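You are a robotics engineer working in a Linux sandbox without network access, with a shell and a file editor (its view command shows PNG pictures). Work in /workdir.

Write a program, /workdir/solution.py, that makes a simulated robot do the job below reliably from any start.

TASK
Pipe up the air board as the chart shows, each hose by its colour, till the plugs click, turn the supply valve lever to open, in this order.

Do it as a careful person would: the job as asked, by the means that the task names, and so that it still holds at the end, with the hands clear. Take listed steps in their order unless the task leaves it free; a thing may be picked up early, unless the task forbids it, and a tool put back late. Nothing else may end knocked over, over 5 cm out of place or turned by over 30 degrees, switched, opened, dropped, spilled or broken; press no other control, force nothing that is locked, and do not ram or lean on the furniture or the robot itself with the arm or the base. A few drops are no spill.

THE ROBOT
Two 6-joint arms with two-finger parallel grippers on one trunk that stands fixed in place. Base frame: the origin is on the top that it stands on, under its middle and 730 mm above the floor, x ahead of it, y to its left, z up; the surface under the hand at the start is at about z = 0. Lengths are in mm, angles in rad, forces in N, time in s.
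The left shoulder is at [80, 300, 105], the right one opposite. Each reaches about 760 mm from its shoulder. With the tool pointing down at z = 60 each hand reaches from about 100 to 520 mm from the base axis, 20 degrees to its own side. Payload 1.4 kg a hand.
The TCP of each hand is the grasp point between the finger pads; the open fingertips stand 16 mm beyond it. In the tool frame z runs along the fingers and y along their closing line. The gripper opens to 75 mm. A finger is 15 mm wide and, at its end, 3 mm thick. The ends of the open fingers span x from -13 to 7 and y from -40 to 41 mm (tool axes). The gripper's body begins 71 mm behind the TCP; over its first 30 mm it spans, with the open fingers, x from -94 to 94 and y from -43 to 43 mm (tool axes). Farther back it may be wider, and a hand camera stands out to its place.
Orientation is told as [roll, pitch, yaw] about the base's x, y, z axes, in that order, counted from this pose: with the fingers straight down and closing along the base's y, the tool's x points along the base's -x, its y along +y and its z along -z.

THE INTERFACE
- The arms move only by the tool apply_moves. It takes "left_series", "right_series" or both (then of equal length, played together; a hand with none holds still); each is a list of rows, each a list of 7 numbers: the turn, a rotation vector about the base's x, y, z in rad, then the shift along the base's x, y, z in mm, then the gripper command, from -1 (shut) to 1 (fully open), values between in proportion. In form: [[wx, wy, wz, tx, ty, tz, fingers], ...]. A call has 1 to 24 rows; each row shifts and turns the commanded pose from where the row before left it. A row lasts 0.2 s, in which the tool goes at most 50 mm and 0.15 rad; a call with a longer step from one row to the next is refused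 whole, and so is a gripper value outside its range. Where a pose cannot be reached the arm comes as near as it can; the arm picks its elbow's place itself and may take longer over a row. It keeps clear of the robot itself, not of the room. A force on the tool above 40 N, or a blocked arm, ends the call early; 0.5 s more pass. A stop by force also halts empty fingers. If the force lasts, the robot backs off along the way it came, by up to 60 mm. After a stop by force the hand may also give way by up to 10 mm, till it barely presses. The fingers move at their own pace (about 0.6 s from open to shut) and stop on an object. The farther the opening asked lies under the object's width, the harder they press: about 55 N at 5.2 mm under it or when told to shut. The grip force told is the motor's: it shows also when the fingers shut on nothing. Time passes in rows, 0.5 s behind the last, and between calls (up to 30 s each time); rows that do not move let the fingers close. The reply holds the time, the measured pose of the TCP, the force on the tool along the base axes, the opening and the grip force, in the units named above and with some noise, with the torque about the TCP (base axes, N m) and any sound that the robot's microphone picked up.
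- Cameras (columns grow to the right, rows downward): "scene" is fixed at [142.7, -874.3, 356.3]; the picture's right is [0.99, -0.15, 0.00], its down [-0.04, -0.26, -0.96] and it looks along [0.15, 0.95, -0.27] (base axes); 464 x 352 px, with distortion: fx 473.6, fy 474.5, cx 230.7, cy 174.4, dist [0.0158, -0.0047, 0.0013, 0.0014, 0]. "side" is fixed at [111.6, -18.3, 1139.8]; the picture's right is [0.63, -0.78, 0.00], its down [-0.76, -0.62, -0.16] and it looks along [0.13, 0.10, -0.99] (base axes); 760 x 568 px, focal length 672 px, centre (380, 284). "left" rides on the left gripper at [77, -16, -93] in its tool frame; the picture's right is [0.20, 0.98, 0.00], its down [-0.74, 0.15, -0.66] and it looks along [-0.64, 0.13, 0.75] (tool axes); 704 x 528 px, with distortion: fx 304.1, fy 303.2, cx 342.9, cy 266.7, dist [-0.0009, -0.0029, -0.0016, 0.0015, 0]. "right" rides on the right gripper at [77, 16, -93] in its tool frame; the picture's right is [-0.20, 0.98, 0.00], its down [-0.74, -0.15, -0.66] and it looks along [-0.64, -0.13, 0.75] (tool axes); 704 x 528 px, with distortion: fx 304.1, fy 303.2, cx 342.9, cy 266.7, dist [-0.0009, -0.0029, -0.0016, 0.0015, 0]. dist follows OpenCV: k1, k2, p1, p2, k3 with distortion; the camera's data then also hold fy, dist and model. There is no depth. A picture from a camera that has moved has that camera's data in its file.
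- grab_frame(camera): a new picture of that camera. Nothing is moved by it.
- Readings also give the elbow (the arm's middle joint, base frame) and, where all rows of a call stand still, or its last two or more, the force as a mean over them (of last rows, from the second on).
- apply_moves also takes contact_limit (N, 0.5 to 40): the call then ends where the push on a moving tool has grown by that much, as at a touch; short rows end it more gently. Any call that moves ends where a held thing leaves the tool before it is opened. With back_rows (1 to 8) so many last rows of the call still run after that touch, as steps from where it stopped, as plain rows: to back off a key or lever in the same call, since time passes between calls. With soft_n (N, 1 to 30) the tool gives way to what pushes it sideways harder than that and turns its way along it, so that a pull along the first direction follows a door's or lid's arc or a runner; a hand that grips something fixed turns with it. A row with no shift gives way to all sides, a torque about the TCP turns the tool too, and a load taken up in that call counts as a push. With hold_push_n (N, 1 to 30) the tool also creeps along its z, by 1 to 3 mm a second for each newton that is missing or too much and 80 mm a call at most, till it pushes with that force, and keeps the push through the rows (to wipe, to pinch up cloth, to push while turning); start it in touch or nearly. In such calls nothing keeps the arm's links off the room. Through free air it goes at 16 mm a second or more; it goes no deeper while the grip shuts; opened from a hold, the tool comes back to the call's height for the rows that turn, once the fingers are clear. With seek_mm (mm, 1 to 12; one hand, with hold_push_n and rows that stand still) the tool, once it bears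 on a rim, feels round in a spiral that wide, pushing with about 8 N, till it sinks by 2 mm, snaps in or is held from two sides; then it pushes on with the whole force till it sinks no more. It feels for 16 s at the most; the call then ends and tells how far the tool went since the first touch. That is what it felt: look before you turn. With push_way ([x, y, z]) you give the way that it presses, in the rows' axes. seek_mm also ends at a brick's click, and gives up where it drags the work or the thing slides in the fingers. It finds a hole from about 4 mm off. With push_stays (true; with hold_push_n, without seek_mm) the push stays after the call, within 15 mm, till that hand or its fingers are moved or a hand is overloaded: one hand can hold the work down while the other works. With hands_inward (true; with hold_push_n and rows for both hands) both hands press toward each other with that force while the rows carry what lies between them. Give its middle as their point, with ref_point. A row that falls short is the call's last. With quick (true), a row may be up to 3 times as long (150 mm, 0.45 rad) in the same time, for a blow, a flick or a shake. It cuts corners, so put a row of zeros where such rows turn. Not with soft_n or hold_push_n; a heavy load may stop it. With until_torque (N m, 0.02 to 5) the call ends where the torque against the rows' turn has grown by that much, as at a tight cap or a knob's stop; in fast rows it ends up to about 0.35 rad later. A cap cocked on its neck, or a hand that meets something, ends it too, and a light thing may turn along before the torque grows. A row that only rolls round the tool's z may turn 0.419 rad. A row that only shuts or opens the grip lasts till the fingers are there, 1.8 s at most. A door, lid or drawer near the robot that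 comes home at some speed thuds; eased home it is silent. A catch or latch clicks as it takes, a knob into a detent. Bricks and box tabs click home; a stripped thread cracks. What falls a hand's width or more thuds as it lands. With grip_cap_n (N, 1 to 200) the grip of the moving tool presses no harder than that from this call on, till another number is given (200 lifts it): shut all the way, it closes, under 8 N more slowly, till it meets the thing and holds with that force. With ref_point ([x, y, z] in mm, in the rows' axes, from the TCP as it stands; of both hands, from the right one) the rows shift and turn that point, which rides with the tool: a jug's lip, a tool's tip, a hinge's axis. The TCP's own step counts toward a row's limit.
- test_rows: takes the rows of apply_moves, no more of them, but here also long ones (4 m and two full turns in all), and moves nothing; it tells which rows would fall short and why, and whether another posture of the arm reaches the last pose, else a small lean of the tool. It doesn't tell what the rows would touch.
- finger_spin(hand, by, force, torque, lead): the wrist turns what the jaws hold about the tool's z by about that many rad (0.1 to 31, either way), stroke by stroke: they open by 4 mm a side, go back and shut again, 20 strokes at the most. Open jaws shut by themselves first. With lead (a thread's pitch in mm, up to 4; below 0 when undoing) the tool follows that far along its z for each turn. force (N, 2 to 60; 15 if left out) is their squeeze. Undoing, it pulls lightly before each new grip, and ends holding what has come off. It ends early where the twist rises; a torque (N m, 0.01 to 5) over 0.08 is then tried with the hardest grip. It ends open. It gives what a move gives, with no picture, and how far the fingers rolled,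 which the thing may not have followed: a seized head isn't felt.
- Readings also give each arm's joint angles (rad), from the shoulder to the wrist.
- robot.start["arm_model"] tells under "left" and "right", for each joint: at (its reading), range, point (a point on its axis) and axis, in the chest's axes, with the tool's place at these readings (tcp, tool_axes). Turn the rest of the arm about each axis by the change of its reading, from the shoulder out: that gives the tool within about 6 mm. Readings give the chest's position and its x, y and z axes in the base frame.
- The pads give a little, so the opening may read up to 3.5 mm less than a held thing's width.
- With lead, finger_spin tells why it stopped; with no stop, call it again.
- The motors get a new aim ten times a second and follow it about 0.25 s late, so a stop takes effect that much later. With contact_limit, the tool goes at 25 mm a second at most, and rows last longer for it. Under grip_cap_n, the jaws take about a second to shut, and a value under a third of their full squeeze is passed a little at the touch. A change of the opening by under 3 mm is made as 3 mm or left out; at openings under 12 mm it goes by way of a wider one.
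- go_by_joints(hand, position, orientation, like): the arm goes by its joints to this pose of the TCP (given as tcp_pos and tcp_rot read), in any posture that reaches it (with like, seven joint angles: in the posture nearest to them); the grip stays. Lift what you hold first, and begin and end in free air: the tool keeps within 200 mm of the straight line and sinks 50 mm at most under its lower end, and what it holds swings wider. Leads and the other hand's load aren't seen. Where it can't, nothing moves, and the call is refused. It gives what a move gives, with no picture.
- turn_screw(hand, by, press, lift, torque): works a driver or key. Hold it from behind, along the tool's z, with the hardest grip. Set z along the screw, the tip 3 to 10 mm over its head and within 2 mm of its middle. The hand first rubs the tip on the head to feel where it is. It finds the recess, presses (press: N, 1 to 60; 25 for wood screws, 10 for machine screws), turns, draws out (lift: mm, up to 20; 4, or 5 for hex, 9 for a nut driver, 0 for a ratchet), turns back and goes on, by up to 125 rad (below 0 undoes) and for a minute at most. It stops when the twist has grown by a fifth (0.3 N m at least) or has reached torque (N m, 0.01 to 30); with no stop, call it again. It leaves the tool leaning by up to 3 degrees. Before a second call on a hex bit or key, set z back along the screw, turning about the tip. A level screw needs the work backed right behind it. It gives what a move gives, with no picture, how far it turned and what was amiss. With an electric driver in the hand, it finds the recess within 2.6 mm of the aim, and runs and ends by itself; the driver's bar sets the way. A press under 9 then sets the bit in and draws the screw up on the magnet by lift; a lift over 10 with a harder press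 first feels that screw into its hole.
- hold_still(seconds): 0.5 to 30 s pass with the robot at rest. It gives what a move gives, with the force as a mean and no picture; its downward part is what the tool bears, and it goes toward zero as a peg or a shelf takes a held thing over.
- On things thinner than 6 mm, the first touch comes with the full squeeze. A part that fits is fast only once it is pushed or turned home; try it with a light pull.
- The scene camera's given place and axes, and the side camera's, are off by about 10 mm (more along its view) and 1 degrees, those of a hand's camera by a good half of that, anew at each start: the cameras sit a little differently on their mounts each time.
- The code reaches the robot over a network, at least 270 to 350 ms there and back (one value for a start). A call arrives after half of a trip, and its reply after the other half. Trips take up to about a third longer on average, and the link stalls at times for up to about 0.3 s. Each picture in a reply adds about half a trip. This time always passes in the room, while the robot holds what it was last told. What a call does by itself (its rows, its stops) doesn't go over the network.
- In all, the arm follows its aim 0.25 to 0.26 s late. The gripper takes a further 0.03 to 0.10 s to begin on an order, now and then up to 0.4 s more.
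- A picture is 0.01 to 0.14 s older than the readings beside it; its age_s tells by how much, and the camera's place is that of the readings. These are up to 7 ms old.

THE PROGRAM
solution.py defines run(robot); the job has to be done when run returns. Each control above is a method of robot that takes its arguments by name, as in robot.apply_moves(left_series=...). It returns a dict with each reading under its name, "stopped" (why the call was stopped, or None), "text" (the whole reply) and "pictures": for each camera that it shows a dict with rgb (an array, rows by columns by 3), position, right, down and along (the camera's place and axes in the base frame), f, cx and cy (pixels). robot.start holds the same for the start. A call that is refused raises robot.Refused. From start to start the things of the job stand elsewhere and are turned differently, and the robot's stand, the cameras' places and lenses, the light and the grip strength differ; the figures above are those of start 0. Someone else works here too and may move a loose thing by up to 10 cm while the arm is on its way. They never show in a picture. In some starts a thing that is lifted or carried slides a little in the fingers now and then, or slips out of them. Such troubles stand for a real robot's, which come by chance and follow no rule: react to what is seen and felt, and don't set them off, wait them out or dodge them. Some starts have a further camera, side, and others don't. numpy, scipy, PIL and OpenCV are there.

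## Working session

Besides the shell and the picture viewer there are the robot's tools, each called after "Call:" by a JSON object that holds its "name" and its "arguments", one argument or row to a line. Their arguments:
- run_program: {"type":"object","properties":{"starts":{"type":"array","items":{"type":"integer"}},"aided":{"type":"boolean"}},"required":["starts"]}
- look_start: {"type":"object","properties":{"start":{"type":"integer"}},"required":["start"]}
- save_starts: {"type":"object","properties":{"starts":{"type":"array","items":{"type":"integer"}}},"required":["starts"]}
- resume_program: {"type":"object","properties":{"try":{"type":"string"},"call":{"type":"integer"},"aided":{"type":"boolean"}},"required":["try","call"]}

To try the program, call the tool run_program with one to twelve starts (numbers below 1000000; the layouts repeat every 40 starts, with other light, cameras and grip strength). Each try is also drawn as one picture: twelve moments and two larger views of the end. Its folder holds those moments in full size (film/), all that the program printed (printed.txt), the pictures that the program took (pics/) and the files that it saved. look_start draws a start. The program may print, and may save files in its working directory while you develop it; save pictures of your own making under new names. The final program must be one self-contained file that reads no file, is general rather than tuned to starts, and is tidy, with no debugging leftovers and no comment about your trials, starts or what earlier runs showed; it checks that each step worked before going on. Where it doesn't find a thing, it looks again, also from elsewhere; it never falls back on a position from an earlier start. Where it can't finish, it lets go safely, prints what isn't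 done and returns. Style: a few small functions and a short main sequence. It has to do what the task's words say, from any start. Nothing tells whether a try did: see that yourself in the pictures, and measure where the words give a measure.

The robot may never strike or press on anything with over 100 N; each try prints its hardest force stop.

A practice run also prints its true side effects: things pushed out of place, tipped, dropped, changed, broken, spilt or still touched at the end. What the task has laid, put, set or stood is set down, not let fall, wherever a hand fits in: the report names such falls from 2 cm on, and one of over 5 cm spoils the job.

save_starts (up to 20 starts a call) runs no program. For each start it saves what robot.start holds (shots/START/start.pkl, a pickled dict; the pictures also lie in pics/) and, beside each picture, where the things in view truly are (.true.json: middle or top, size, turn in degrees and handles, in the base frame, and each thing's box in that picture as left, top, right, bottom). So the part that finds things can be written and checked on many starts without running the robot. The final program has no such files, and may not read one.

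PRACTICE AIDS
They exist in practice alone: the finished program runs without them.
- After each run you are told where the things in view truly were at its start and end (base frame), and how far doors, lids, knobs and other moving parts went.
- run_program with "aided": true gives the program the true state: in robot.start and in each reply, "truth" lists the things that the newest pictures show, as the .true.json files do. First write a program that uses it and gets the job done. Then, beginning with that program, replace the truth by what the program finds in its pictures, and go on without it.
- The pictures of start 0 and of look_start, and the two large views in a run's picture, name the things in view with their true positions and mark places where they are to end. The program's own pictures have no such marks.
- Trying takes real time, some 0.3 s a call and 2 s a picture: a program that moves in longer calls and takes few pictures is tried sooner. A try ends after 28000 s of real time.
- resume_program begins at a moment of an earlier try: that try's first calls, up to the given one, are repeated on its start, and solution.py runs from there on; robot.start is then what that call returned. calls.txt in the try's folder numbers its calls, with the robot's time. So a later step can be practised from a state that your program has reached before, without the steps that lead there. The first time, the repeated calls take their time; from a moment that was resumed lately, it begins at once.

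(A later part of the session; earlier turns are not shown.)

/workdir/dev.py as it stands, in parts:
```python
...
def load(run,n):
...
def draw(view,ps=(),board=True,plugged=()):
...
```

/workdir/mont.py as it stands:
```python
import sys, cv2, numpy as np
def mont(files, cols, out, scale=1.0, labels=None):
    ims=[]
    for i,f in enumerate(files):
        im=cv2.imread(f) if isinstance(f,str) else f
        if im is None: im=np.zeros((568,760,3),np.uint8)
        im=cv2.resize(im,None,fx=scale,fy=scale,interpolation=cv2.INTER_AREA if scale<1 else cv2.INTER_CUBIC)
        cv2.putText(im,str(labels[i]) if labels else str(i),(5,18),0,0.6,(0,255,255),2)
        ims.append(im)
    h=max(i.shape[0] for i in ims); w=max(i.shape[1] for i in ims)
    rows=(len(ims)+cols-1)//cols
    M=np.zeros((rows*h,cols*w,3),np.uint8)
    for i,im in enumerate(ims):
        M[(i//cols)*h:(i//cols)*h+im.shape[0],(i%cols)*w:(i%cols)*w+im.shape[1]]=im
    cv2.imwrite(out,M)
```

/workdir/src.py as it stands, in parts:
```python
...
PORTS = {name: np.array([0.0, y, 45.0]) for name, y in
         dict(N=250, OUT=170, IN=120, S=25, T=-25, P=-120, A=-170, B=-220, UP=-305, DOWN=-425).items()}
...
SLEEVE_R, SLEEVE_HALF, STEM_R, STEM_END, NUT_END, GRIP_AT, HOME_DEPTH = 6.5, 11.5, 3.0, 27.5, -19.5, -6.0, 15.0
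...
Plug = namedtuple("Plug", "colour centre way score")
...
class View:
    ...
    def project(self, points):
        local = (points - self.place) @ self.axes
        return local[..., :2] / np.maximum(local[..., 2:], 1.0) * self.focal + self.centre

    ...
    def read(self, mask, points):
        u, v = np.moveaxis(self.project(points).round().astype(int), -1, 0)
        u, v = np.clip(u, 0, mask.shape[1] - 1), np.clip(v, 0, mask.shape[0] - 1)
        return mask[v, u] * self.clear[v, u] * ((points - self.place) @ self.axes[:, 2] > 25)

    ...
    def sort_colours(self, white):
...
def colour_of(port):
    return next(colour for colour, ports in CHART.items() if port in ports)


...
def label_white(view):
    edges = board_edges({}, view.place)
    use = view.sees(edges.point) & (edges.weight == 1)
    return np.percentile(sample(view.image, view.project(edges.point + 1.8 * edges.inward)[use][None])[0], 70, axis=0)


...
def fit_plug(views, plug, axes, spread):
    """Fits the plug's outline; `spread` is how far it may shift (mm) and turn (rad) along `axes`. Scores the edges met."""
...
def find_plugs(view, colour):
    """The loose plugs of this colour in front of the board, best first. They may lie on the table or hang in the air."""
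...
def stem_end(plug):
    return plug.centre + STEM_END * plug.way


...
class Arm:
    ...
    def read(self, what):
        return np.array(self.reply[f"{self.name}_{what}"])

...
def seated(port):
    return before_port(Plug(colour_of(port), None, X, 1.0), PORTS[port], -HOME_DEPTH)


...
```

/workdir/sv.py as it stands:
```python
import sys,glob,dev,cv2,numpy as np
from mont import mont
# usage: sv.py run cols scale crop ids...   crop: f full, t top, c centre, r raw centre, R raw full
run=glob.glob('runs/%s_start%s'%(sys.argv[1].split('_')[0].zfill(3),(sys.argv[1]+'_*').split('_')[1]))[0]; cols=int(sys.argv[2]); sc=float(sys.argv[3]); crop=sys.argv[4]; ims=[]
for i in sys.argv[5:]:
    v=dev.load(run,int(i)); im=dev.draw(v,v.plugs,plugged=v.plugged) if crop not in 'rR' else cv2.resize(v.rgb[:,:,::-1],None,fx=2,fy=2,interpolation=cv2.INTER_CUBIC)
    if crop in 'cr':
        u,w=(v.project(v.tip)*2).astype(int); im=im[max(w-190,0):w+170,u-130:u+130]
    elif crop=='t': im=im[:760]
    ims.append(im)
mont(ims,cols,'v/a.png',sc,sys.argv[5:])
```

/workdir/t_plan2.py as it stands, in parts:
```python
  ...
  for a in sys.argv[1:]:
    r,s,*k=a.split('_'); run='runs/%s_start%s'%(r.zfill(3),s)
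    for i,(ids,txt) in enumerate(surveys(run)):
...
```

```bash
cd /workdir && sed -n 1518,1536p runs/028_start29/trace.txt | cut -c1-220; python tr.py 28_29 86 102 | cut -c1-260
```

```text
NOTE check B [  15.3 -220.0   44.7] 0.9 real 1758
    mv r t 1040.80 4 tip [ -35.9 -304.5   89.2] rpy [  0.5 -16.3  -0.3] F [3.5 2.1 1.0] w 27.60
       aim miss [-2.4  0.5  0.4]
    look 223 r placed [147.0 187.0] miss [0.3 0.4 0.2] [0.2 0.9 1.0] tip [ -35.8 -303.4   90.2]
NOTE check UP [  15.7 -305.2   44.6] 1.0 real 1762
    mv r t 1044.30 5 tip [ -31.8 -420.8   89.1] rpy [  1.6 -16.6  -0.1] F [2.6 0.2 1.3] w 27.60
       aim miss [1.7 4.2 0.3]
    look 224 r placed [58.0 78.0] miss [1.0 0.9 1.0] [ 5.1 -0.6 -1.4] tip [ -27.0 -421.1   87.7]
NOTE check DOWN   real 1765
    mv r t 1046.60 2 tip [ -34.2 -402.1   89.7] rpy [ -1.0 -17.4   0.1] F [2.4 0.0 0.8] w 27.60
       aim miss [-0.7 -2.1  0.9]
    look 225 r placed [68.0 90.0] miss [ 0.1  0.2 -0.1] [-0.5 -1.8  1.0] tip [ -34.8 -403.9   90.7]
NOTE check DOWN   real 1768
    mv r t 1049.20 3 tip [ -34.4 -447.0   86.9] rpy [  0.9 -17.2  -0.1] F [2.8 1.9 1.4] w 27.60
       aim miss [-0.9  3.0 -1.9]
    look 226 r placed [54.0 74.0] miss [-0.5  0.8 -0.1] [0.0 2.4 0.7] tip [ -34.6 -444.7   87.6]
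NOTE check DOWN   real 1771
    mv r t 1052.50 7 tip [-184.4 -277.0  149.0] rpy [-3.8 -9.5  0.8] F [-0.7 -2.9 -1.4] w 27.60
       aim miss [ -0.9 -12.3  10.3]
 |v86
r t 413.20 7 [-201.9 -471.1 137.4] [2.8 -4.7 -0.2] F [-1.2 1.2 -1.9] w 27.60
aim miss [-11.3 10.2 1.0] |v87 UNPL
l t 416.90 7 [-203.3 9.8 133.2] [2.0 -4.0 0.1] F [-1.6 2.0 -1.4] w 27.60
aim miss [-5.8 4.0 -2.8] |v88 miss[1.1 3.1 -0.3]
l t 420.10 7 [-196.8 220.7 136.6] [-1.5 -9.3 -0.2] F [-0.3 -1.3 -0.3] w 27.60
aim miss [0.8 -5.4 0.6] |v89 miss[1.7 -2.7 -0.0]
jobs w[-158 65 7]7/1.6 y[-84 208 6]7/1.6 y[-95 307 7]6/1.5 g[-125 -393 7]-59/1.4 b[-63 -138 7]-10/1.4 b[-86 -246 6]-11/1.4 w[-30 97 45]173/0.8
covers {('red', 'blue'), ('green', 'red'), ('green', 'blue')}
order ('green', 'white', 'yellow', 'blue')
r t 424.80 10 [-169.1 -420.4 67.0] [-3.7 -21.6 -57.6] F [0.1 -1.5 0.7] w 27.60
aim miss [2.1 -6.8 1.6] |v90 miss[2.5 3.2 -0.3] near [-121.0 -387.6 6.6] yaw -54 tilt 0 q 1.47 ERR [1.3 -1.9 -0.4] -0 {'tilt': 90, 'foot_top_z': [-1.0, 15.0]}
r t 427.30 4 [-127.4 -383.5 38.6] [-0.8 -17.6 -54.0] F [-2.9 -1.3 -0.1] w 27.60
aim miss [-2.9 -0.7 -3.7] |v91
two 91 green [-122.0 -387.0 7.6] yaw -54 tilt -0 q 0.91 ERR [0.4 -1.2 0.6] -0 {'tilt': 90, 'foot_top_z': [-1.0, 15.0]} over [-121.5 -387.7 6.7] yaw -55 tilt 0 q 0.82 ERR [0.8 -1.9 -0.3] -1 {'tilt': 90, 'foot_top_z': [-1.0, 15.0]}
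lanes 13.00 13.00
r t 429.50 3 [-123.8 -381.0 21.0] [0.3 -17.2 -54.9] F [0.6 0.9 2.2] w 27.60
aim miss [1.1 1.8 0.6] |v92 UNPL over [-121.5 -389.6 6.5] yaw -54 tilt -0 q 0.86 ERR [0.9 -3.9 -0.5] -0 {'tilt': 90, 'foot_top_z': [-1.0, 15.0]}
r t 431.60 2 [-125.9 -384.0 16.5] [0.1 -16.5 -54.1] F [-1.9 0.9 1.3] w 27.60
aim miss [-0.9 0.7 -0.8] |v93 UNPL over [-121.5 -389.3 6.5] yaw -53 tilt -1 q 0.81 ERR [0.9 -3.5 -0.5] 1 {'tilt': 90, 'foot_top_z': [-1.0, 15.0]}
r t 433.90 4 [-124.9 -384.2 2.2] [0.0 -16.6 -53.2] F [-0.3 0.8 5.2] w 27.60
aim miss [0.2 0.3 1.8]
down [0.2 0.3 1.8]
r t 435.40 2 [-126.2 -384.8 2.0] [-0.3 -16.7 -53.0] F [-0.3 0.6 5.2] w 12.00
held [-7.4 0.0 -2.5] [-95.5 -0.0 29.8] width 12.00
r t 437.20 5 [-126.2 -385.2 30.2] [-0.6 -16.6 -52.8] F [0.1 -0.2 -1.9] w 11.50
aim miss [-0.1 -0.4 -1.8]
r t 439.10 5 [-124.7 -385.3 84.8] [0.5 -17.6 -53.3] F [-0.4 -0.8 -2.4] w 11.50
aim miss [1.4 -0.1 -0.6]
r t 441.80 9 [-66.9 -419.3 83.3] [3.0 -14.5 -0.8] F [-2.1 1.2 -1.6] w 11.50
aim miss [1.9 5.7 -2.1]
r t 443.00 2 [-70.1 -426.6 78.1] [-0.1 -17.0 0.1] F [3.4 0.0 1.5] w 11.50
aim miss [-1.2 -1.6 2.7] |v94 yaw -0 tilt 1 q 0.80 ERR [3.8 0.3 -2.0] -0 {'tilt': 90, 'foot_top_z': [75.0, 91.0]} h [-7.5 -0.0 -2.5] stem [-36.7 -425.7 81.2]
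r t 445.90 4 [-49.0 -424.3 38.3] [-0.0 -16.6 -0.4] F [-0.8 -0.2 0.9] w 11.50
aim miss [-3.0 0.7 -2.2] |v95 yaw -1 tilt 0 q 0.80 ERR [2.8 0.0 -1.5] 0 {'tilt': 90, 'foot_top_z': [38.0, 54.0]} h [-7.6 -0.0 -2.4] stem [-14.7 -425.2 44.6]
r t 447.90 2 [-42.6 -424.4 34.4] [0.3 -15.8 -0.2] F [-2.9 -0.3 -1.3] w 11.50
aim miss [-6.0 0.6 -6.0] |v96 yaw 0 tilt -1 q 0.85 ERR [1.8 -0.3 -1.0] 1 {'tilt': 88, 'foot_top_z': [32.0, 49.0]} h [-7.4 -0.0 -2.5] stem [-8.7 -423.3 38.7]
r t 449.80 2 [-35.5 -424.7 41.9] [-0.1 -16.4 0.1] F [-2.3 1.1 -0.5] w 11.50
aim miss [1.9 0.3 1.4] |v97 yaw 0 tilt 0 q 0.86 ERR [2.3 0.3 -2.0] 1 {'tilt': 89, 'foot_top_z': [39.0, 56.0]} h [-7.5 -0.0 -2.5] stem [-1.2 -423.7 46.0]
r t 451.70 2 [-34.5 -424.2 42.5] [0.0 -16.7 0.1] F [0.6 1.2 -0.3] w 11.50
aim miss [2.1 0.8 2.0] |v98 yaw -0 tilt 0 q 0.78 ERR [2.4 -0.6 -1.2] 1 {'tilt': 89, 'foot_top_z': [40.0, 56.0]} h [-7.6 -0.0 -2.5] stem [-1.1 -424.7 46.8]
r t 453.70 2 [-35.2 -424.6 42.3] [0.3 -16.4 0.0] F [1.6 0.8 -0.2] w 11.50
aim miss [1.4 0.4 1.7] |v99 yaw -0 tilt 0 q 0.80 ERR [2.3 -0.1 -1.2] -0 {'tilt': 89, 'foot_top_z': [40.0, 56.0]} h [-7.6 -0.0 -2.5] stem [-1.2 -425.2 46.9]
r t 455.70 2 [-36.3 -424.6 39.7] [-0.1 -16.3 -0.2] F [-0.6 -0.4 0.8] w 11.50
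aim miss [0.3 0.4 -0.8] |v100 yaw -0 tilt 0 q 0.86 ERR [1.7 -0.6 -1.0] 1 {'tilt': 89, 'foot_top_z': [38.0, 55.0]} h [-7.4 -0.0 -2.5] stem [-1.8 -425.7 45.1]
r t 458.10 4 [-30.5 -425.2 38.3] [0.0 -15.9 -0.3] F [-3.4 0.2 -1.4] w 11.50
aim miss [-2.8 0.2 -2.2]
r t 461.10 11 [-22.7 -424.5 39.6] [0.3 -17.3 -0.5] F [1.0 0.0 -0.6] w 11.50 |v101 yaw -1 tilt 2 q 0.74 ERR [1.5 -0.0 -1.1] 0 {'tilt': 90, 'foot_top_z': [37.0, 53.0]} h [-7.7 -0.0 -2.4] stem [11.0 -425.4 44.5]
r t 465.30 13 [-16.9 -425.2 39.3] [0.2 -18.5 -0.8] F [1.6 0.5 -1.7] w 11.50 heard: snap |v102 yaw -1 tilt 3 q 0.77 ERR [2.4 0.2 -1.2] 0 {'tilt': 90, 'foot_top_z': [37.0, 53.0]} h [-7.4 -0.0 -2.5] stem [16.9 -425.1 45.0]
pressed 25 16.86 True
r t 467.40 2 [-25.0 -425.0 37.6] [0.1 -17.0 -0.8] F [1.1 0.1 0.3] w 21.60
r t 469.10 4 [-36.4 -425.4 85.7] [0.1 -16.1 -0.9] F [-2.1 0.8 -2.8] w 21.60
aim miss [-3.4 -0.4 0.7]
NOTE STEP g DOWN [-125 -393 7] -59 r p-0.30 at-6 -> [-62 -425] ok t=469 v102 real 828
r t 471.30 7 [-190.0 -268.3 138.1] [-1.6 -8.3 0.2] F [0.7 -1.2 -0.9] w 27.60
aim miss [2.7 -7.8 2.5]
```

```bash
cd /workdir && python sv.py 28_29 3 0.45 f 224 225 226 && sed -n 1,200p dev.py | grep -n "def load" -A22
```

```text
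41:def load(run,n):
42-    import src
43-    f=open(f'{run}/v{n:03d}.pkl','rb'); d=pickle.load(f); ps=[]
44-    while True:
45-        try: ps+=[src.Plug(*p) for p in pickle.load(f)]
46-        except EOFError: break
47-    v=src.View.__new__(src.View); v.rgb=cv2.imread(f'{run}/v{n:03d}.jpg')[:,:,::-1].copy(); v.image=cv2.GaussianBlur(v.rgb.astype(np.float32),(0,0),0.7)
48-    v.__dict__.update(d); v.clear=np.unpackbits(d['clear']).reshape(v.rgb.shape[:2]); v.sort_colours(d['white']); v.plugs=ps; v.n=n
49-    return v
50-def draw(view,ps=(),board=True,plugged=()):
51-    import src
52-    im=cv2.resize(view.rgb[:,:,::-1],None,fx=2,fy=2,interpolation=cv2.INTER_CUBIC)
53-    cs,_=cv2.findContours(cv2.resize(view.clear,None,fx=2,fy=2),cv2.RETR_LIST,cv2.CHAIN_APPROX_SIMPLE); cv2.drawContours(im,cs,-1,(255,128,0),1)
54-    for E in ([src.board_edges(plugged if isinstance(plugged,dict) else dict.fromkeys(plugged,True),view.place)] if board else [])+[src.plug_edges(p,view.place) for p in ps]:
55-        d,_,f,s=view.find_edges(E,2)
56-        for p,a,b,e in zip(view.project(E.point)*2+.5,f,s,d):
57-            if b>0: cv2.circle(im,(int(p[0]*4),int(p[1]*4)),5,(0,255,0) if a>0 and abs(e)<1 else (255,0,255),-1,cv2.LINE_AA,2)
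58-    for p in ps:
59-        a,b=(view.project(np.array([p.centre,p.centre+50*p.way]))*2).astype(int); cv2.arrowedLine(im,tuple(map(int,(a+b)//2+(b-a)//6)),tuple(map(int,b)),(255,255,0),1,cv2.LINE_AA); cv2.putText(im,'%s%.2f'%(p.colour[0],p.score),tuple(map(int,b)),0,.7,(255,255,0),2)
60-    return im
61-
62-import time
63-T0=time.time()
```

View /workdir/v/a.png

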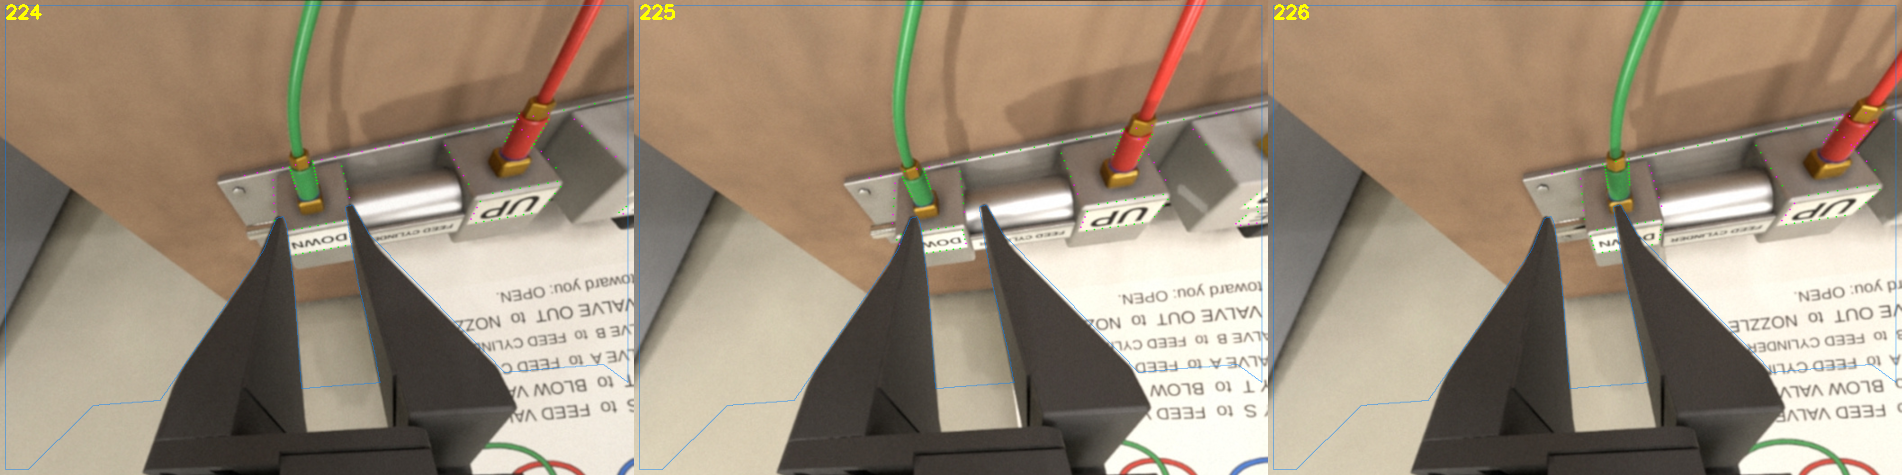

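```bash
cd /workdir && cat > t_port.py <<'EOF'
import sys,glob,dev,src,numpy as np
from src import *
run=glob.glob('runs/%s_start%s'%(sys.argv[1].split('_')[0].zfill(3),sys.argv[1].split('_')[1]))[0]
port=sys.argv[2]
for n in sys.argv[3:]:
    v=dev.load(run,int(n)); colour=colour_of(port)
    for depth in (15,11,7,3):
        p=fit_plug([v],Plug(colour, PORTS[port] + (depth - STEM_END) * X, X, 0), np.eye(3), (3, 0.7, 0.5, 0.1, 0.03, 0.06))
        sleeve = p.centre + np.array(list(product((-8, -4, 0, 4), (-3, 0, 3), (3,))))
        print(n,depth,stem_end(p).round(1),round(p.score,2),v.read(v.masks[colour.replace("white", "pale")], sleeve).mean().round(2))
EOF
python t_port.py 28_29 DOWN 224 225 226; python - <<'EOF'
import sys; sys.path.insert(0,'/workdir')
import dev,src,cv2,numpy as np
from src import *
from mont import mont
ims=[]
for n in (224,225,226):
    v=dev.load('/workdir/runs/028_start29',n)
    p=fit_plug([v],seated('DOWN'), np.eye(3), (3, 0.7, 0.5, 0.1, 0.03, 0.06))
    im=dev.draw(v,[p],plugged=v.plugged); u,w=(v.project(p.centre)*2).astype(int)
    ims.append(im[w-130:w+190,u-140:u+140])
mont(ims,3,'/workdir/v/a.png',1.6,['224','225','226'])
EOF
```

```text
224 15 [  15.4 -425.1   45.0] 0.43 0.75
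224 11 [  10.7 -424.7   45.0] 0.58 0.5
224 7 [   7.0 -425.3   45.0] 0.29 0.33
224 3 [   3.0 -425.7   45.0] 0.3 0.17
225 15 [  15.1 -424.7   45.0] 0.4 0.75
225 11 [  10.8 -424.8   45.1] 0.57 0.5
225 7 [   6.8 -425.5   45.0] 0.27 0.33
225 3 [   2.9 -425.7   45.0] 0.2 0.25
226 15 [  16.4 -425.4   45.0] 0.54 0.75
226 11 [  10.9 -425.2   44.9] 0.48 0.5
226 7 [   7.0 -425.5   45.0] 0.2 0.33
226 3 [   3.7 -425.2   45.0] 0.31 0.08
```

View /workdir/v/a.png

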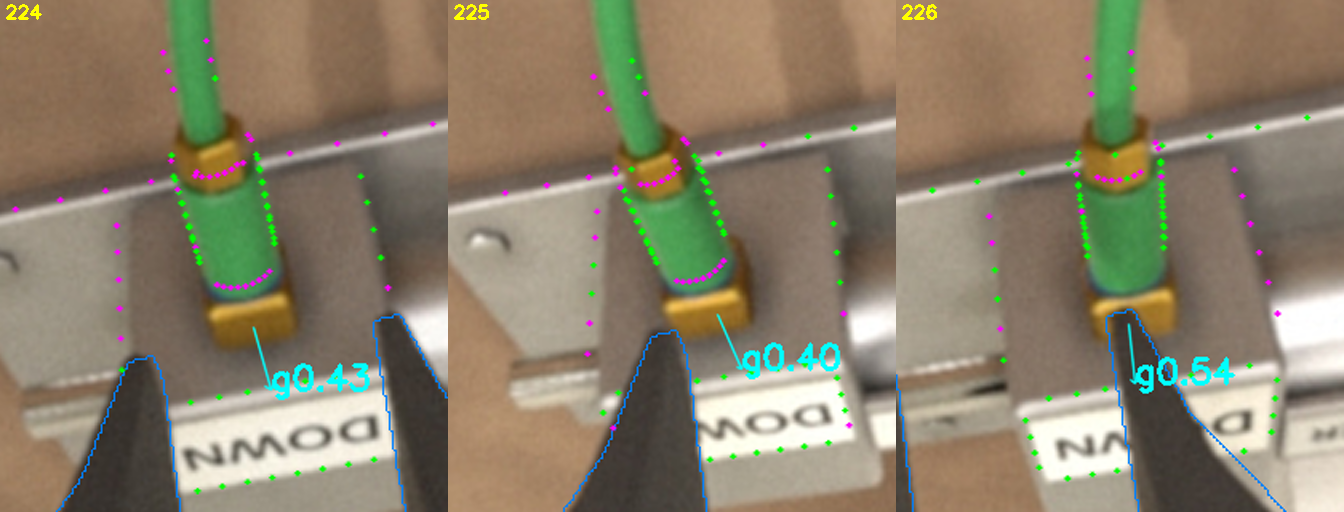

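```bash
cd /workdir && python tr.py 28_26 116 128 | cut -c1-200 | sed "s/{'tilt.*}//" | head -60; python top.py 28_26 4 0.5 3 10
```

```text
 |v116
r t 580.60 7 [-202.1 -257.0 130.0] [-0.4 -5.5 -0.4] F [-0.8 -2.1 -1.7] w 27.40
aim miss [-1.4 3.1 -6.3] |v117
r t 585.40 7 [-200.2 -477.8 138.9] [0.6 -8.4 0.1] F [-1.0 1.4 -1.0] w 27.40
aim miss [0.8 2.2 2.7] |v118
jobs b[-166 -41 7]11/1.6 g[-68 -123 6]-2/1.6 g[-60 -33 6]-4/1.5 w[-107 -64 7]45/1.4 b[-137 -106 7]24/1.2
l t 589.20 6 [-175.4 26.8 131.6] [5.3 -6.6 -0.9] F [0.0 1.1 -0.1] w 27.40
aim miss [0.2 26.1 -4.4] |v119
l t 593.50 4 [-95.0 -2.6 136.3] [-0.9 -7.2 0.1] F [-3.1 1.5 -0.7] w 27.40
aim miss [0.6 -3.6 0.3] |v120
l t 596.40 7 [-176.3 199.2 140.3] [-5.2 -6.8 0.6] F [1.9 0.7 1.9] w 27.40
aim miss [-0.9 -21.4 4.1] |v121 miss[2.3 1.8 -0.2]
l t 598.90 4 [-94.8 240.1 135.0] [0.0 -6.8 -0.1] F [-3.7 -1.7 -1.9] w 27.40
aim miss [0.5 -0.6 -1.0] |v122
l t 601.20 4 [-177.3 220.0 137.4] [0.2 -6.6 -0.3] F [1.2 1.0 1.7] w 27.40
aim miss [-1.7 -0.5 1.5]
r t 603.40 7 [-201.6 -258.2 136.4] [0.0 -5.9 -0.2] F [-1.1 -2.4 -2.3] w 27.40
aim miss [-0.5 1.0 0.4] |v123 miss[-2.1 -0.8 -0.3]
r t 607.10 4 [-120.6 -259.7 134.5] [0.1 -7.4 0.3] F [-1.6 0.0 -1.5] w 27.40
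aim miss [1.1 -0.2 -1.3] |v124
r t 611.50 7 [-194.6 -477.1 140.0] [0.4 -9.1 -0.2] F [2.2 0.8 1.5] w 27.40
aim miss [6.8 2.4 4.1] |v125
r t 614.60 3 [-124.0 -499.6 133.6] [0.1 -6.3 0.0] F [-2.2 1.0 -0.9] w 27.40
aim miss [-2.4 -0.1 -2.1] |v126
r t 617.60 4 [-200.7 -480.3 137.6] [0.2 -7.1 -0.4] F [2.2 0.8 1.3] w 27.40
aim miss [0.8 -0.2 1.9]
jobs b[-166 -41 7]12/1.6 g[-69 -123 6]-1/1.6 b[-140 -104 12]28/1.5 g[-60 -31 6]-5/1.5 w[-148 -8 7]25/1.5 w[-107 -64 7]46/1.4
covers {('blue', 'green'), ('yellow', 'green')}
order ('white', 'blue', 'green')
l t 621.30 8 [-142.0 -9.0 65.3] [8.9 -25.3 43.2] F [-0.5 0.9 -0.1] w 27.40
aim miss [4.5 24.4 0.1] |v127
l t 624.70 5 [-108.5 -63.5 56.1] [0.1 -20.8 45.8] F [-1.1 2.8 -1.8] w 27.40
aim miss [2.2 4.8 -4.2] |v128
l t 626.70 2 [-109.7 -63.2 56.6] [1.0 -20.2 45.4] F [-1.6 2.6 -1.1] w 21.60
l t 628.40 4 [-113.6 -70.2 101.6] [1.0 -20.4 45.0] F [0.0 0.5 -2.2] w 21.60
aim miss [1.4 -1.0 0.1]
NOTE STEP w OUT [-107 -64 7] 46 l p-0.30 at-6 -> [-80 170] FAIL t=628 v128 real 1104
l t 630.80 8 [-178.1 -12.5 140.5] [-4.4 -1.2 2.0] F [1.0 -1.7 -0.9] w 27.40
aim miss [-3.4 -11.9 4.1]
```

View /workdir/v/a.png

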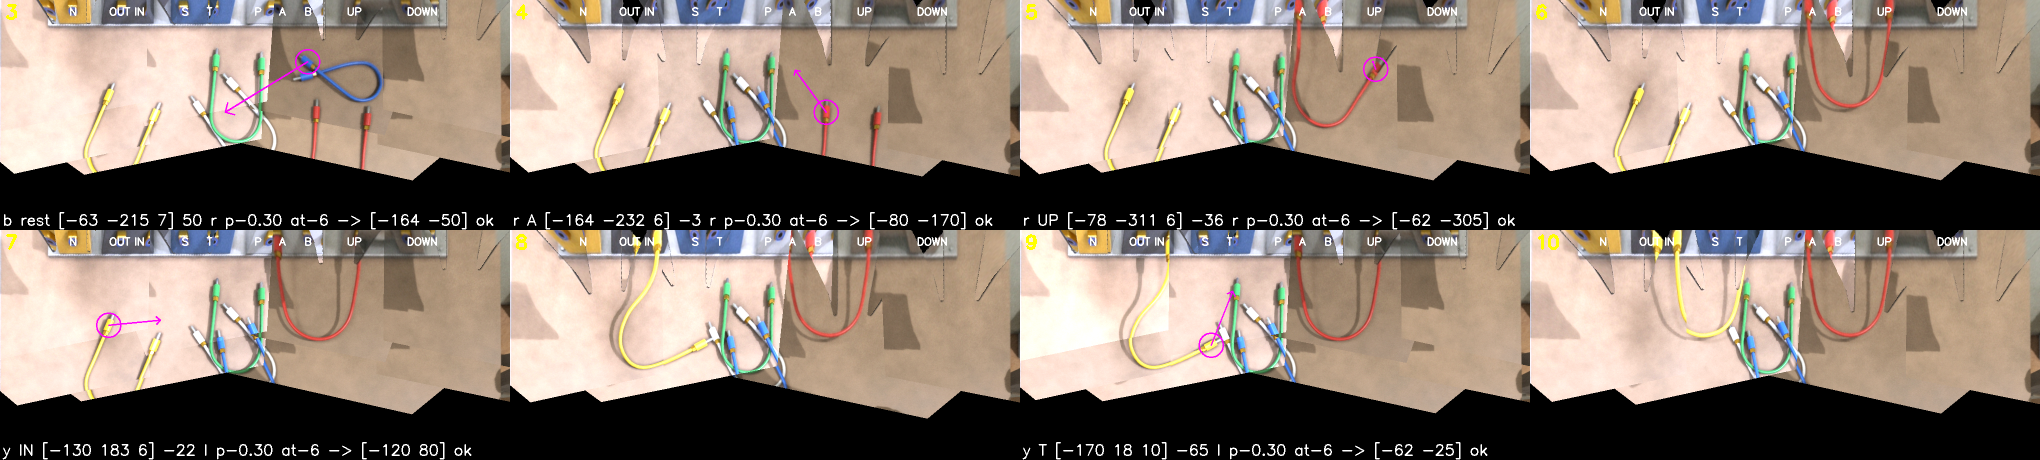

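```bash
cd /workdir && python - <<'EOF'
import sys; sys.path.insert(0,'/workdir')
import dev,src,cv2,numpy as np
from src import *
from mont import mont
ims=[]
for n in (119,127,128):
    v=dev.load('/workdir/runs/028_start26',n)
    print(n,v.white if hasattr(v,'white') else None,[ (p.centre.round(),round(p.score,2)) for p in find_plugs(v,'white')])
    ims.append(v.rgb[:400,:,::-1].copy())
for n in (119,127,128):
    v=dev.load('/workdir/runs/028_start26',n)
    ims.append(np.repeat((v.masks['white']*255)[:400,:,None],3,2))
mont(ims,3,'/workdir/v/a.png',0.9,['119','127','128']*2)
EOF
```

```text
119 [141.4 139.4 121.5] [(array([-148.0,   -8.0,    7.0]), np.float64(1.41)), (array([-107.0,  -64.0,    7.0]), np.float64(1.38))]
127 [141.4 139.4 121.5] [(array([-108.0,  -65.0,    7.0]), np.float64(1.33)), (array([-140.0,  400.0,    7.0]), np.float64(0.54)), (array([-55.0, 387.0,   6.0]), np.float64(0.52))]
128 [141.4 139.4 121.5] []
```

View /workdir/v/a.png

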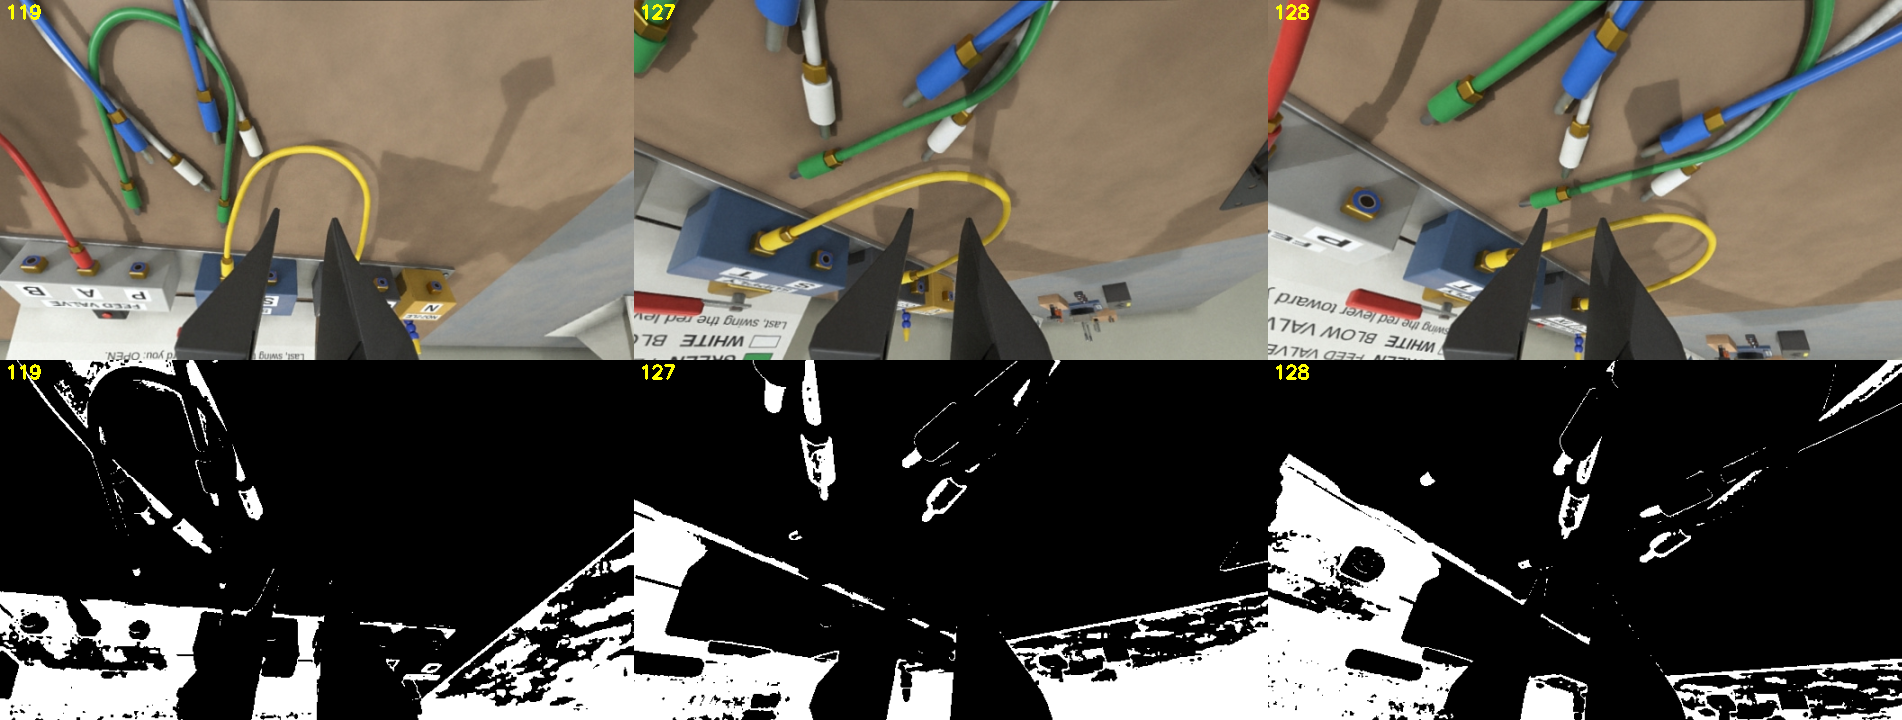

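```bash
cd /workdir && for d in runs/02[4678]_start*; do echo "$(basename $d) $(grep 'NOTE board' $d/trace.txt | sed -E 's/.*(\[[^]]*\]) real.*/\1/' | paste -sd' ')"; done; python - <<'EOF'
import sys; sys.path.insert(0,'/workdir')
import dev,src,cv2,numpy as np
from src import *
from mont import mont
ims=[]
for n in (1,2,3,4,5,6,7,8,9,119,127):
    try: v=dev.load('/workdir/runs/028_start26',n)
    except Exception as e: print(n,e); continue
    print(n,getattr(v,'placed',None),label_white(v).round(), v.place.round())
    if len(ims)<3: ims.append(v.rgb[:,:,::-1].copy())
mont(ims,3,'/workdir/v/a.png',0.8,['a','b','c'])
EOF
```

```text
024_start0 [171.9 160.6 151.5] [148.1 142.1 131.7]
024_start10 [179.8 183.1 180.9] [165.5 161.6 153.3]
024_start11 [151.8 151.5 145.3] [227.5 216.1 200.9]
024_start12 [176.0 167.4 155.9] [186.2 183.2 170.9]
024_start13 [169.6 173.0 169.2] [163.8 160.6 149.9]
024_start14 [173.2 175.0 175.4] [136.8 136.9 139.9]
024_start15 [195.1 176.8 164.1] [194.4 190.6 182.0]
024_start3 [117.5 111.6 108.8] [166.4 174.9 175.8]
024_start4 [181.3 175.5 171.1] [163.9 159.1 154.0]
024_start5 [208.3 186.0 157.8] [197.1 190.1 169.8]
024_start8 [214.7 214.3 209.5] [197.7 201.7 193.3]
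024_start9 [169.3 156.1 140.5] [219.3 216.9 204.6]
026_start11 [150.2 149.6 143.5] [225.2 210.9 195.3]
026_start13 [171.5 173.6 166.2] [164.2 161.9 156.7]
026_start15 [195.1 176.5 165.2] [189.2 187.4 180.3]
026_start16 [178.0 175.3 168.6] [220.0 210.5 196.6]
026_start17 [186.3 178.0 165.5] [123.3 120.9 117.8]
026_start18 [186.3 171.7 152.5] [225.8 218.3 196.1]
027_start19 [220.7 220.8 220.4] [197.9 200.7 194.0]
027_start20 [171.9 163.8 152.9] [186.3 175.3 157.6]
027_start21 [170.8 167.7 159.3] [194.3 183.2 169.9]
027_start22 [189.7 186.0 180.6] [182.1 179.1 172.5]
027_start23 [178.2 177.6 166.1] [193.3 186.4 171.4]
027_start24 [199.9 191.0 175.8] [225.8 216.9 201.3]
028_start25 [188.0 183.4 178.9] [161.1 169.4 173.5]
028_start26 [141.4 139.4 121.5] [226.2 224.5 214.1]
028_start27 [190.3 178.6 163.0] [199.2 192.6 179.1]
028_start28 [207.4 210.6 203.5] [231.8 238.5 238.1]
028_start29 [206.2 199.6 192.4] [211.5 205.1 193.6]
028_start30 [157.3 158.8 152.8] [164.5 157.7 146.8]
028_start31 [189.6 196.2 191.2] [159.6 165.5 160.7]
028_start32 [206.4 194.3 181.8] [187.1 184.2 173.8]
028_start33 [180.9 182.6 179.6] [159.5 204.4 226.6]
028_start34 [230.9 227.1 219.6] [127.6 120.4 111.1]
028_start35 [202.1 191.9 171.4] [240.5 229.4 207.2]
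028_start36 [218.2 212.8 195.5] [174.9 174.0 165.6]
1 [Errno 2] No such file or directory: '/workdir/runs/028_start26/v001.pkl'
2 [Errno 2] No such file or directory: '/workdir/runs/028_start26/v002.pkl'
3 [Errno 2] No such file or directory: '/workdir/runs/028_start26/v003.pkl'
4 True [213.0 215.0 206.0] [-190.0  -70.0  246.0]
5 [Errno 2] No such file or directory: '/workdir/runs/028_start26/v005.pkl'
6 [Errno 2] No such file or directory: '/workdir/runs/028_start26/v006.pkl'
7 True [247.0 246.0 238.0] [-212.0 -245.0  236.0]
8 True [225.0 226.0 226.0] [-280.0   -3.0  235.0]
9 True [221.0 223.0 223.0] [-284.0  198.0  244.0]
119 True [242.0 245.0 244.0] [-273.0    3.0  237.0]
127 True [201.0 197.0 192.0] [-209.0 -120.0  132.0]
```

View /workdir/v/a.png

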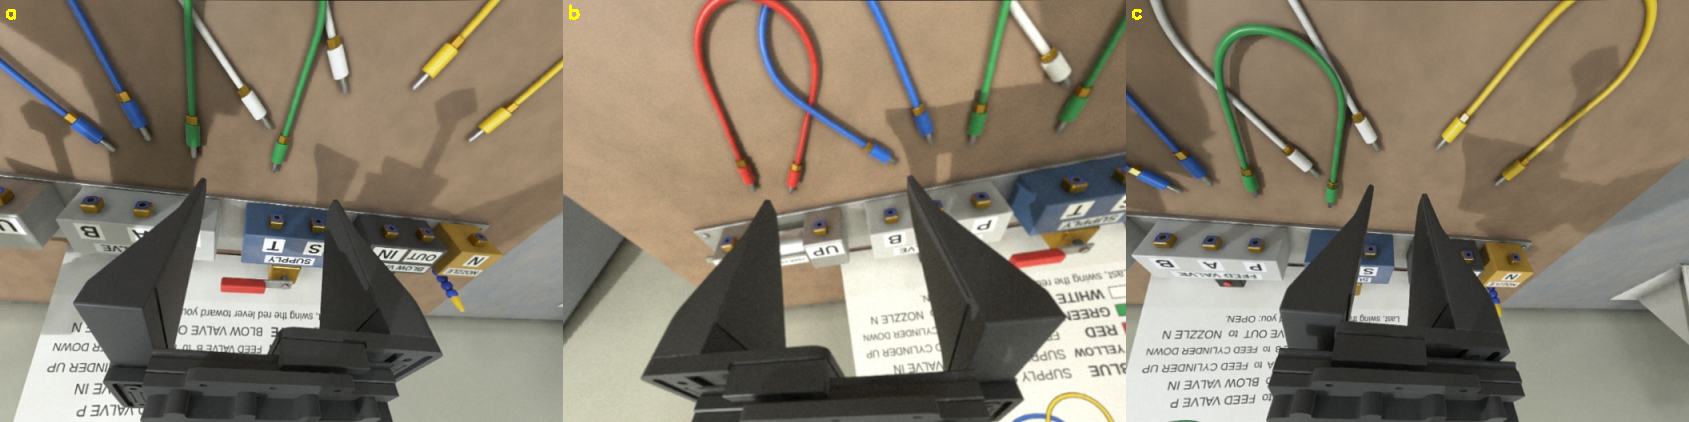

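```bash
cd /workdir && sed -n 1,40p dev.py | cut -c1-260; nproc; ls runs/028_start26 | head -5; ls runs/028_start26 | wc -l
```

```text
import cv2, pickle, sys, numpy as np
from scipy.spatial.transform import Rotation
np.set_printoptions(precision=1,suppress=True,linewidth=250,floatmode='fixed')
N=[0]; LOG=[]; OUT=[None]; S=[None]; QUIET=[False]
def say(*a):
    if QUIET[0]: return
    if OUT[0] is None: OUT[0]=open('trace.txt','w')
    print(*[f'{x:.2f}' if isinstance(x,(float,np.floating)) else x for x in a],file=OUT[0],flush=True)
def rpy(axes): return np.degrees(Rotation.from_matrix(axes@np.diag([-1.,1,-1])).as_euler('xyz'))
def sent(a,steps):
    r=a.reply; extra=[l[:130] for l in r['text'].split('\n') if not l.startswith(('left_','right_','time','chest','left joints','right joints','stops so far'))]
    say('    mv',a.name[0],'t',r['time'],len(steps),'tip',a.tip,'rpy',rpy(a.axes),'F',a.read('contact_force'),'w',float(a.read('width')),*extra)
def log(a,view,answer={}):
    N[0]+=1; view.n=N[0]; T=answer.get('truth') or []; view.truth=T['things'] if isinstance(T,dict) else T
    if ORG[0] is None:
        for t in view.truth:
            if 'pivot' in t: ORG[0]=np.array([428,t['pivot'][1],0.])
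ORG=[None]
def true_of(view,p):
    T=[t for t in getattr(view,'truth',[]) if t['name']==p.colour+' hose plug']
    if not T or ORG[0] is None: return ''
    t=min(T,key=lambda t:np.linalg.norm(np.array(t['centre'])-ORG[0]-p.centre)); e=p.centre+4*p.way-(np.array(t['centre'])-ORG[0])
    dy=(np.degrees(np.arctan2(p.way[1],p.way[0]))-t.get('yaw',0)-90+180)%360-180
    extra={k:v for k,v in t.items() if k not in ('name','centre','yaw','box','size','top_z')}
    return f'ERR {e} {dy:.0f} {extra or ""}'
def jobs(pairs): say('  jobs',*[f'{port}{p.centre.round().astype(int)}{np.degrees(np.arctan2(p.way[1],p.way[0])):.0f}/{p.score:.1f}' for p,port in pairs])
def step(s,done):
    if not s: return note('STEP','no plan')
    p,a,h,spot,port=s
    note('STEP',p.colour[0],port or 'rest',p.centre.round().astype(int),'%.0f'%np.degrees(np.arctan2(p.way[1],p.way[0])),a.name[0],'p%.2f'%-np.arcsin(h.way[2]),'at%.0f'%-(h.centre@h.way),'back' if h.way[0]>0 else '',f'-> {spot.centre[:2].astype(int)}','ok' if 
def looked(a,view):
    m=getattr(view,'miss',None)
    say('    look',view.n,a.name[0],'placed' if view.placed else 'UNPLACED',np.round(view.score),*(('miss',np.degrees(m[:3]),m[3:]) if m is not None else ()),'tip',a.tip)
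    if not QUIET[0]:
        cv2.imwrite(f'v{view.n:03d}.jpg',view.rgb[:,:,::-1],[cv2.IMWRITE_JPEG_QUALITY,96,cv2.IMWRITE_JPEG_SAMPLING_FACTOR,cv2.IMWRITE_JPEG_SAMPLING_FACTOR_444])
        pickle.dump(dict(axes=view.axes,place=view.place,focal=view.focal,centre=view.centre,clear=np.packbits(view.clear),white=a.white,plugged=dict(a.plugged),tip=a.tip,tool=a.axes,placed=view.placed),open(f'v{view.n:03d}.pkl','wb'))
def plugs(view,ps,tag=''):
    for p in ps: say('   ',tag,view.n,p.colour,p.centre,'yaw %.0f tilt %.0f q %.2f'%(np.degrees(np.arctan2(p.way[1],p.way[0])),np.degrees(np.arcsin(p.way[2])),p.score),true_of(view,p))
    if not QUIET[0]:
        with open(f'v{view.n:03d}.pkl','ab') as f: pickle.dump([tuple(p) for p in ps],f)
2
calls.txt
film
film.png
pics
printed.txt
669
```

```bash
cd /workdir && cat > t_white.py <<'EOF'
import sys,glob,re,pickle,os; sys.path.insert(0,'/workdir')
import dev,src,cv2,numpy as np
from src import *
from multiprocessing import Pool
cv2.setNumThreads(1)
def one(run):
    tr=open(run+'/trace.txt').read()
    who={int(n):a for n,a in re.findall(r'look (\d+) (\w)',tr)}
    white_views=sorted({int(n) for n in re.findall(r'(?:seen|near) (\d+) white',tr)})
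    near=sorted({int(n) for n in re.findall(r'near (\d+) white',tr)})
    pick=set(white_views[::max(1,len(white_views)//7)]+near)
    whites={'l':[],'r':[]}; out=[]
    for n in sorted(who):
        if n>max(pick): break
        v=dev.load(run,n); own=None
        if v.placed:
            own=label_white(v); whites[who[n]].append((own,v.place[2]))
        if n not in pick: continue
        W=whites[who[n]]; high=[w for w,z in W if z>200]
        opts=dict(old=v.white,first=W[0][0],med=np.median([w for w,z in W],0),high=np.median(high,0),dim=0.85*np.median([w for w,z in W],0))
        res={}
        for k,w in opts.items():
            v.sort_colours(w); res[k]=[(p.centre,p.score) for p in find_plugs(v,'white')]
        out.append((run,n,opts,res))
    return out
if __name__=='__main__':
    runs=sorted(glob.glob('runs/02[678]_start*'))
    with Pool(2) as P: R=sum(P.map(one,runs,1),[])
    pickle.dump(R,open('/tmp/white.pkl','wb'))
EOF
OMP_NUM_THREADS=1 OPENBLAS_NUM_THREADS=1 timeout 570 python t_white.py; cat > t_white2.py <<'EOF'
import pickle,numpy as np
R=pickle.load(open('/tmp/white.pkl','rb')); keys=list(R[0][2]); tot={k:[] for k in keys}; extra={k:0 for k in keys}; per={}
for run,n,opts,res in R:
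    true=[]
    for c,s in sorted(sum(res.values(),[]),key=lambda x:-x[1]):
        if s>1.0 and all(np.linalg.norm(c-t)>12 for t in true): true.append(c)
    for k in keys:
        sc=[max([s for c,s in res[k] if np.linalg.norm(c-t)<12],default=0) for t in true]
        tot[k]+=sc; per.setdefault(run,{}).setdefault(k,[]).extend(sc)
        extra[k]+=sum(all(np.linalg.norm(c-t)>=12 for t in true) for c,s in res[k])
for k in keys: a=np.array(tot[k]); print(k,len(a),'missed',(a==0).sum(),'weak',((a>0)&(a<1)).sum(),'mean %.3f'%a.mean(),'extra',extra[k])
for run,d in per.items():
    m={k:int((np.array(v)==0).sum()) for k,v in d.items()}
    if any(m.values()): print(run,len(d['old']),m)
EOF
python t_white2.py
```

```text
multiprocessing.pool.RemoteTraceback: 
"""
Traceback (most recent call last):
  File "/workdir/t_white.py", line 17, in one
    own=label_white(v); whites[who[n]].append((own,v.place[2]))
  File "/workdir/src.py", line 291, in label_white
    return np.percentile(sample(view.image, view.project(edges.point + 1.8 * edges.inward)[use][None])[0], 70, axis=0)
                         ~~~~~~^^^^^^^^^^^^^^^^^^^^^^^^^^^^^^^^^^^^^^^^^^^^^^^^^^^^^^^^^^^^^^^^^^^^^^^
  File "/workdir/src.py", line 90, in sample
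    return cv2.remap(image, uv[..., 0], uv[..., 1], cv2.INTER_LINEAR)
           ~~~~~~~~~^^^^^^^^^^^^^^^^^^^^^^^^^^^^^^^^^^^^^^^^^^^^^^^^^
cv2.error: OpenCV(4.12.0) /io/opencv/modules/imgproc/src/imgwarp.cpp:1703: error: (-215:Assertion failed) !_map1.empty() in function 'remap'

"""

The above exception was the direct cause of the following exception:

Traceback (most recent call last):
  File "/workdir/t_white.py", line 28, in <module>
    with Pool(2) as P: R=sum(P.map(one,runs,1),[])
                             ~~~~~^^^^^^^^^^^^
cv2.error: OpenCV(4.12.0) /io/opencv/modules/imgproc/src/imgwarp.cpp:1703: error: (-215:Assertion failed) !_map1.empty() in function 'remap'

Traceback (most recent call last):
  File "/workdir/t_white2.py", line 2, in <module>
    R=pickle.load(open('/tmp/white.pkl','rb')); keys=list(R[0][2]); tot={k:[] for k in keys}; extra={k:0 for k in keys}; per={}
                  ~~~~^^^^^^^^^^^^^^^^^^^^^^^
FileNotFoundError: [Errno 2] No such file or directory: '/tmp/white.pkl'
```

```bash
cd /workdir && python - <<'EOF'
s=open('t_white.py').read()
s=s.replace("""            own=label_white(v); whites[who[n]].append((own,v.place[2]))
""","""            try: whites[who[n]].append((label_white(v),v.place[2]))
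            except cv2.error: pass
""")
open('t_white.py','w').write(s)
EOF
OMP_NUM_THREADS=1 OPENBLAS_NUM_THREADS=1 timeout 575 python t_white.py; python t_white2.py
```

```text
old 313 missed 5 weak 9 mean 1.361 extra 64
first 313 missed 5 weak 10 mean 1.377 extra 35
med 313 missed 0 weak 12 mean 1.405 extra 37
high 313 missed 0 weak 16 mean 1.398 extra 38
dim 313 missed 0 weak 7 mean 1.393 extra 56
runs/026_start15 13 {'old': 0, 'first': 1, 'med': 0, 'high': 0, 'dim': 0}
runs/027_start21 16 {'old': 0, 'first': 2, 'med': 0, 'high': 0, 'dim': 0}
runs/027_start24 14 {'old': 0, 'first': 2, 'med': 0, 'high': 0, 'dim': 0}
runs/028_start26 13 {'old': 4, 'first': 0, 'med': 0, 'high': 0, 'dim': 0}
runs/028_start35 16 {'old': 1, 'first': 0, 'med': 0, 'high': 0, 'dim': 0}
```

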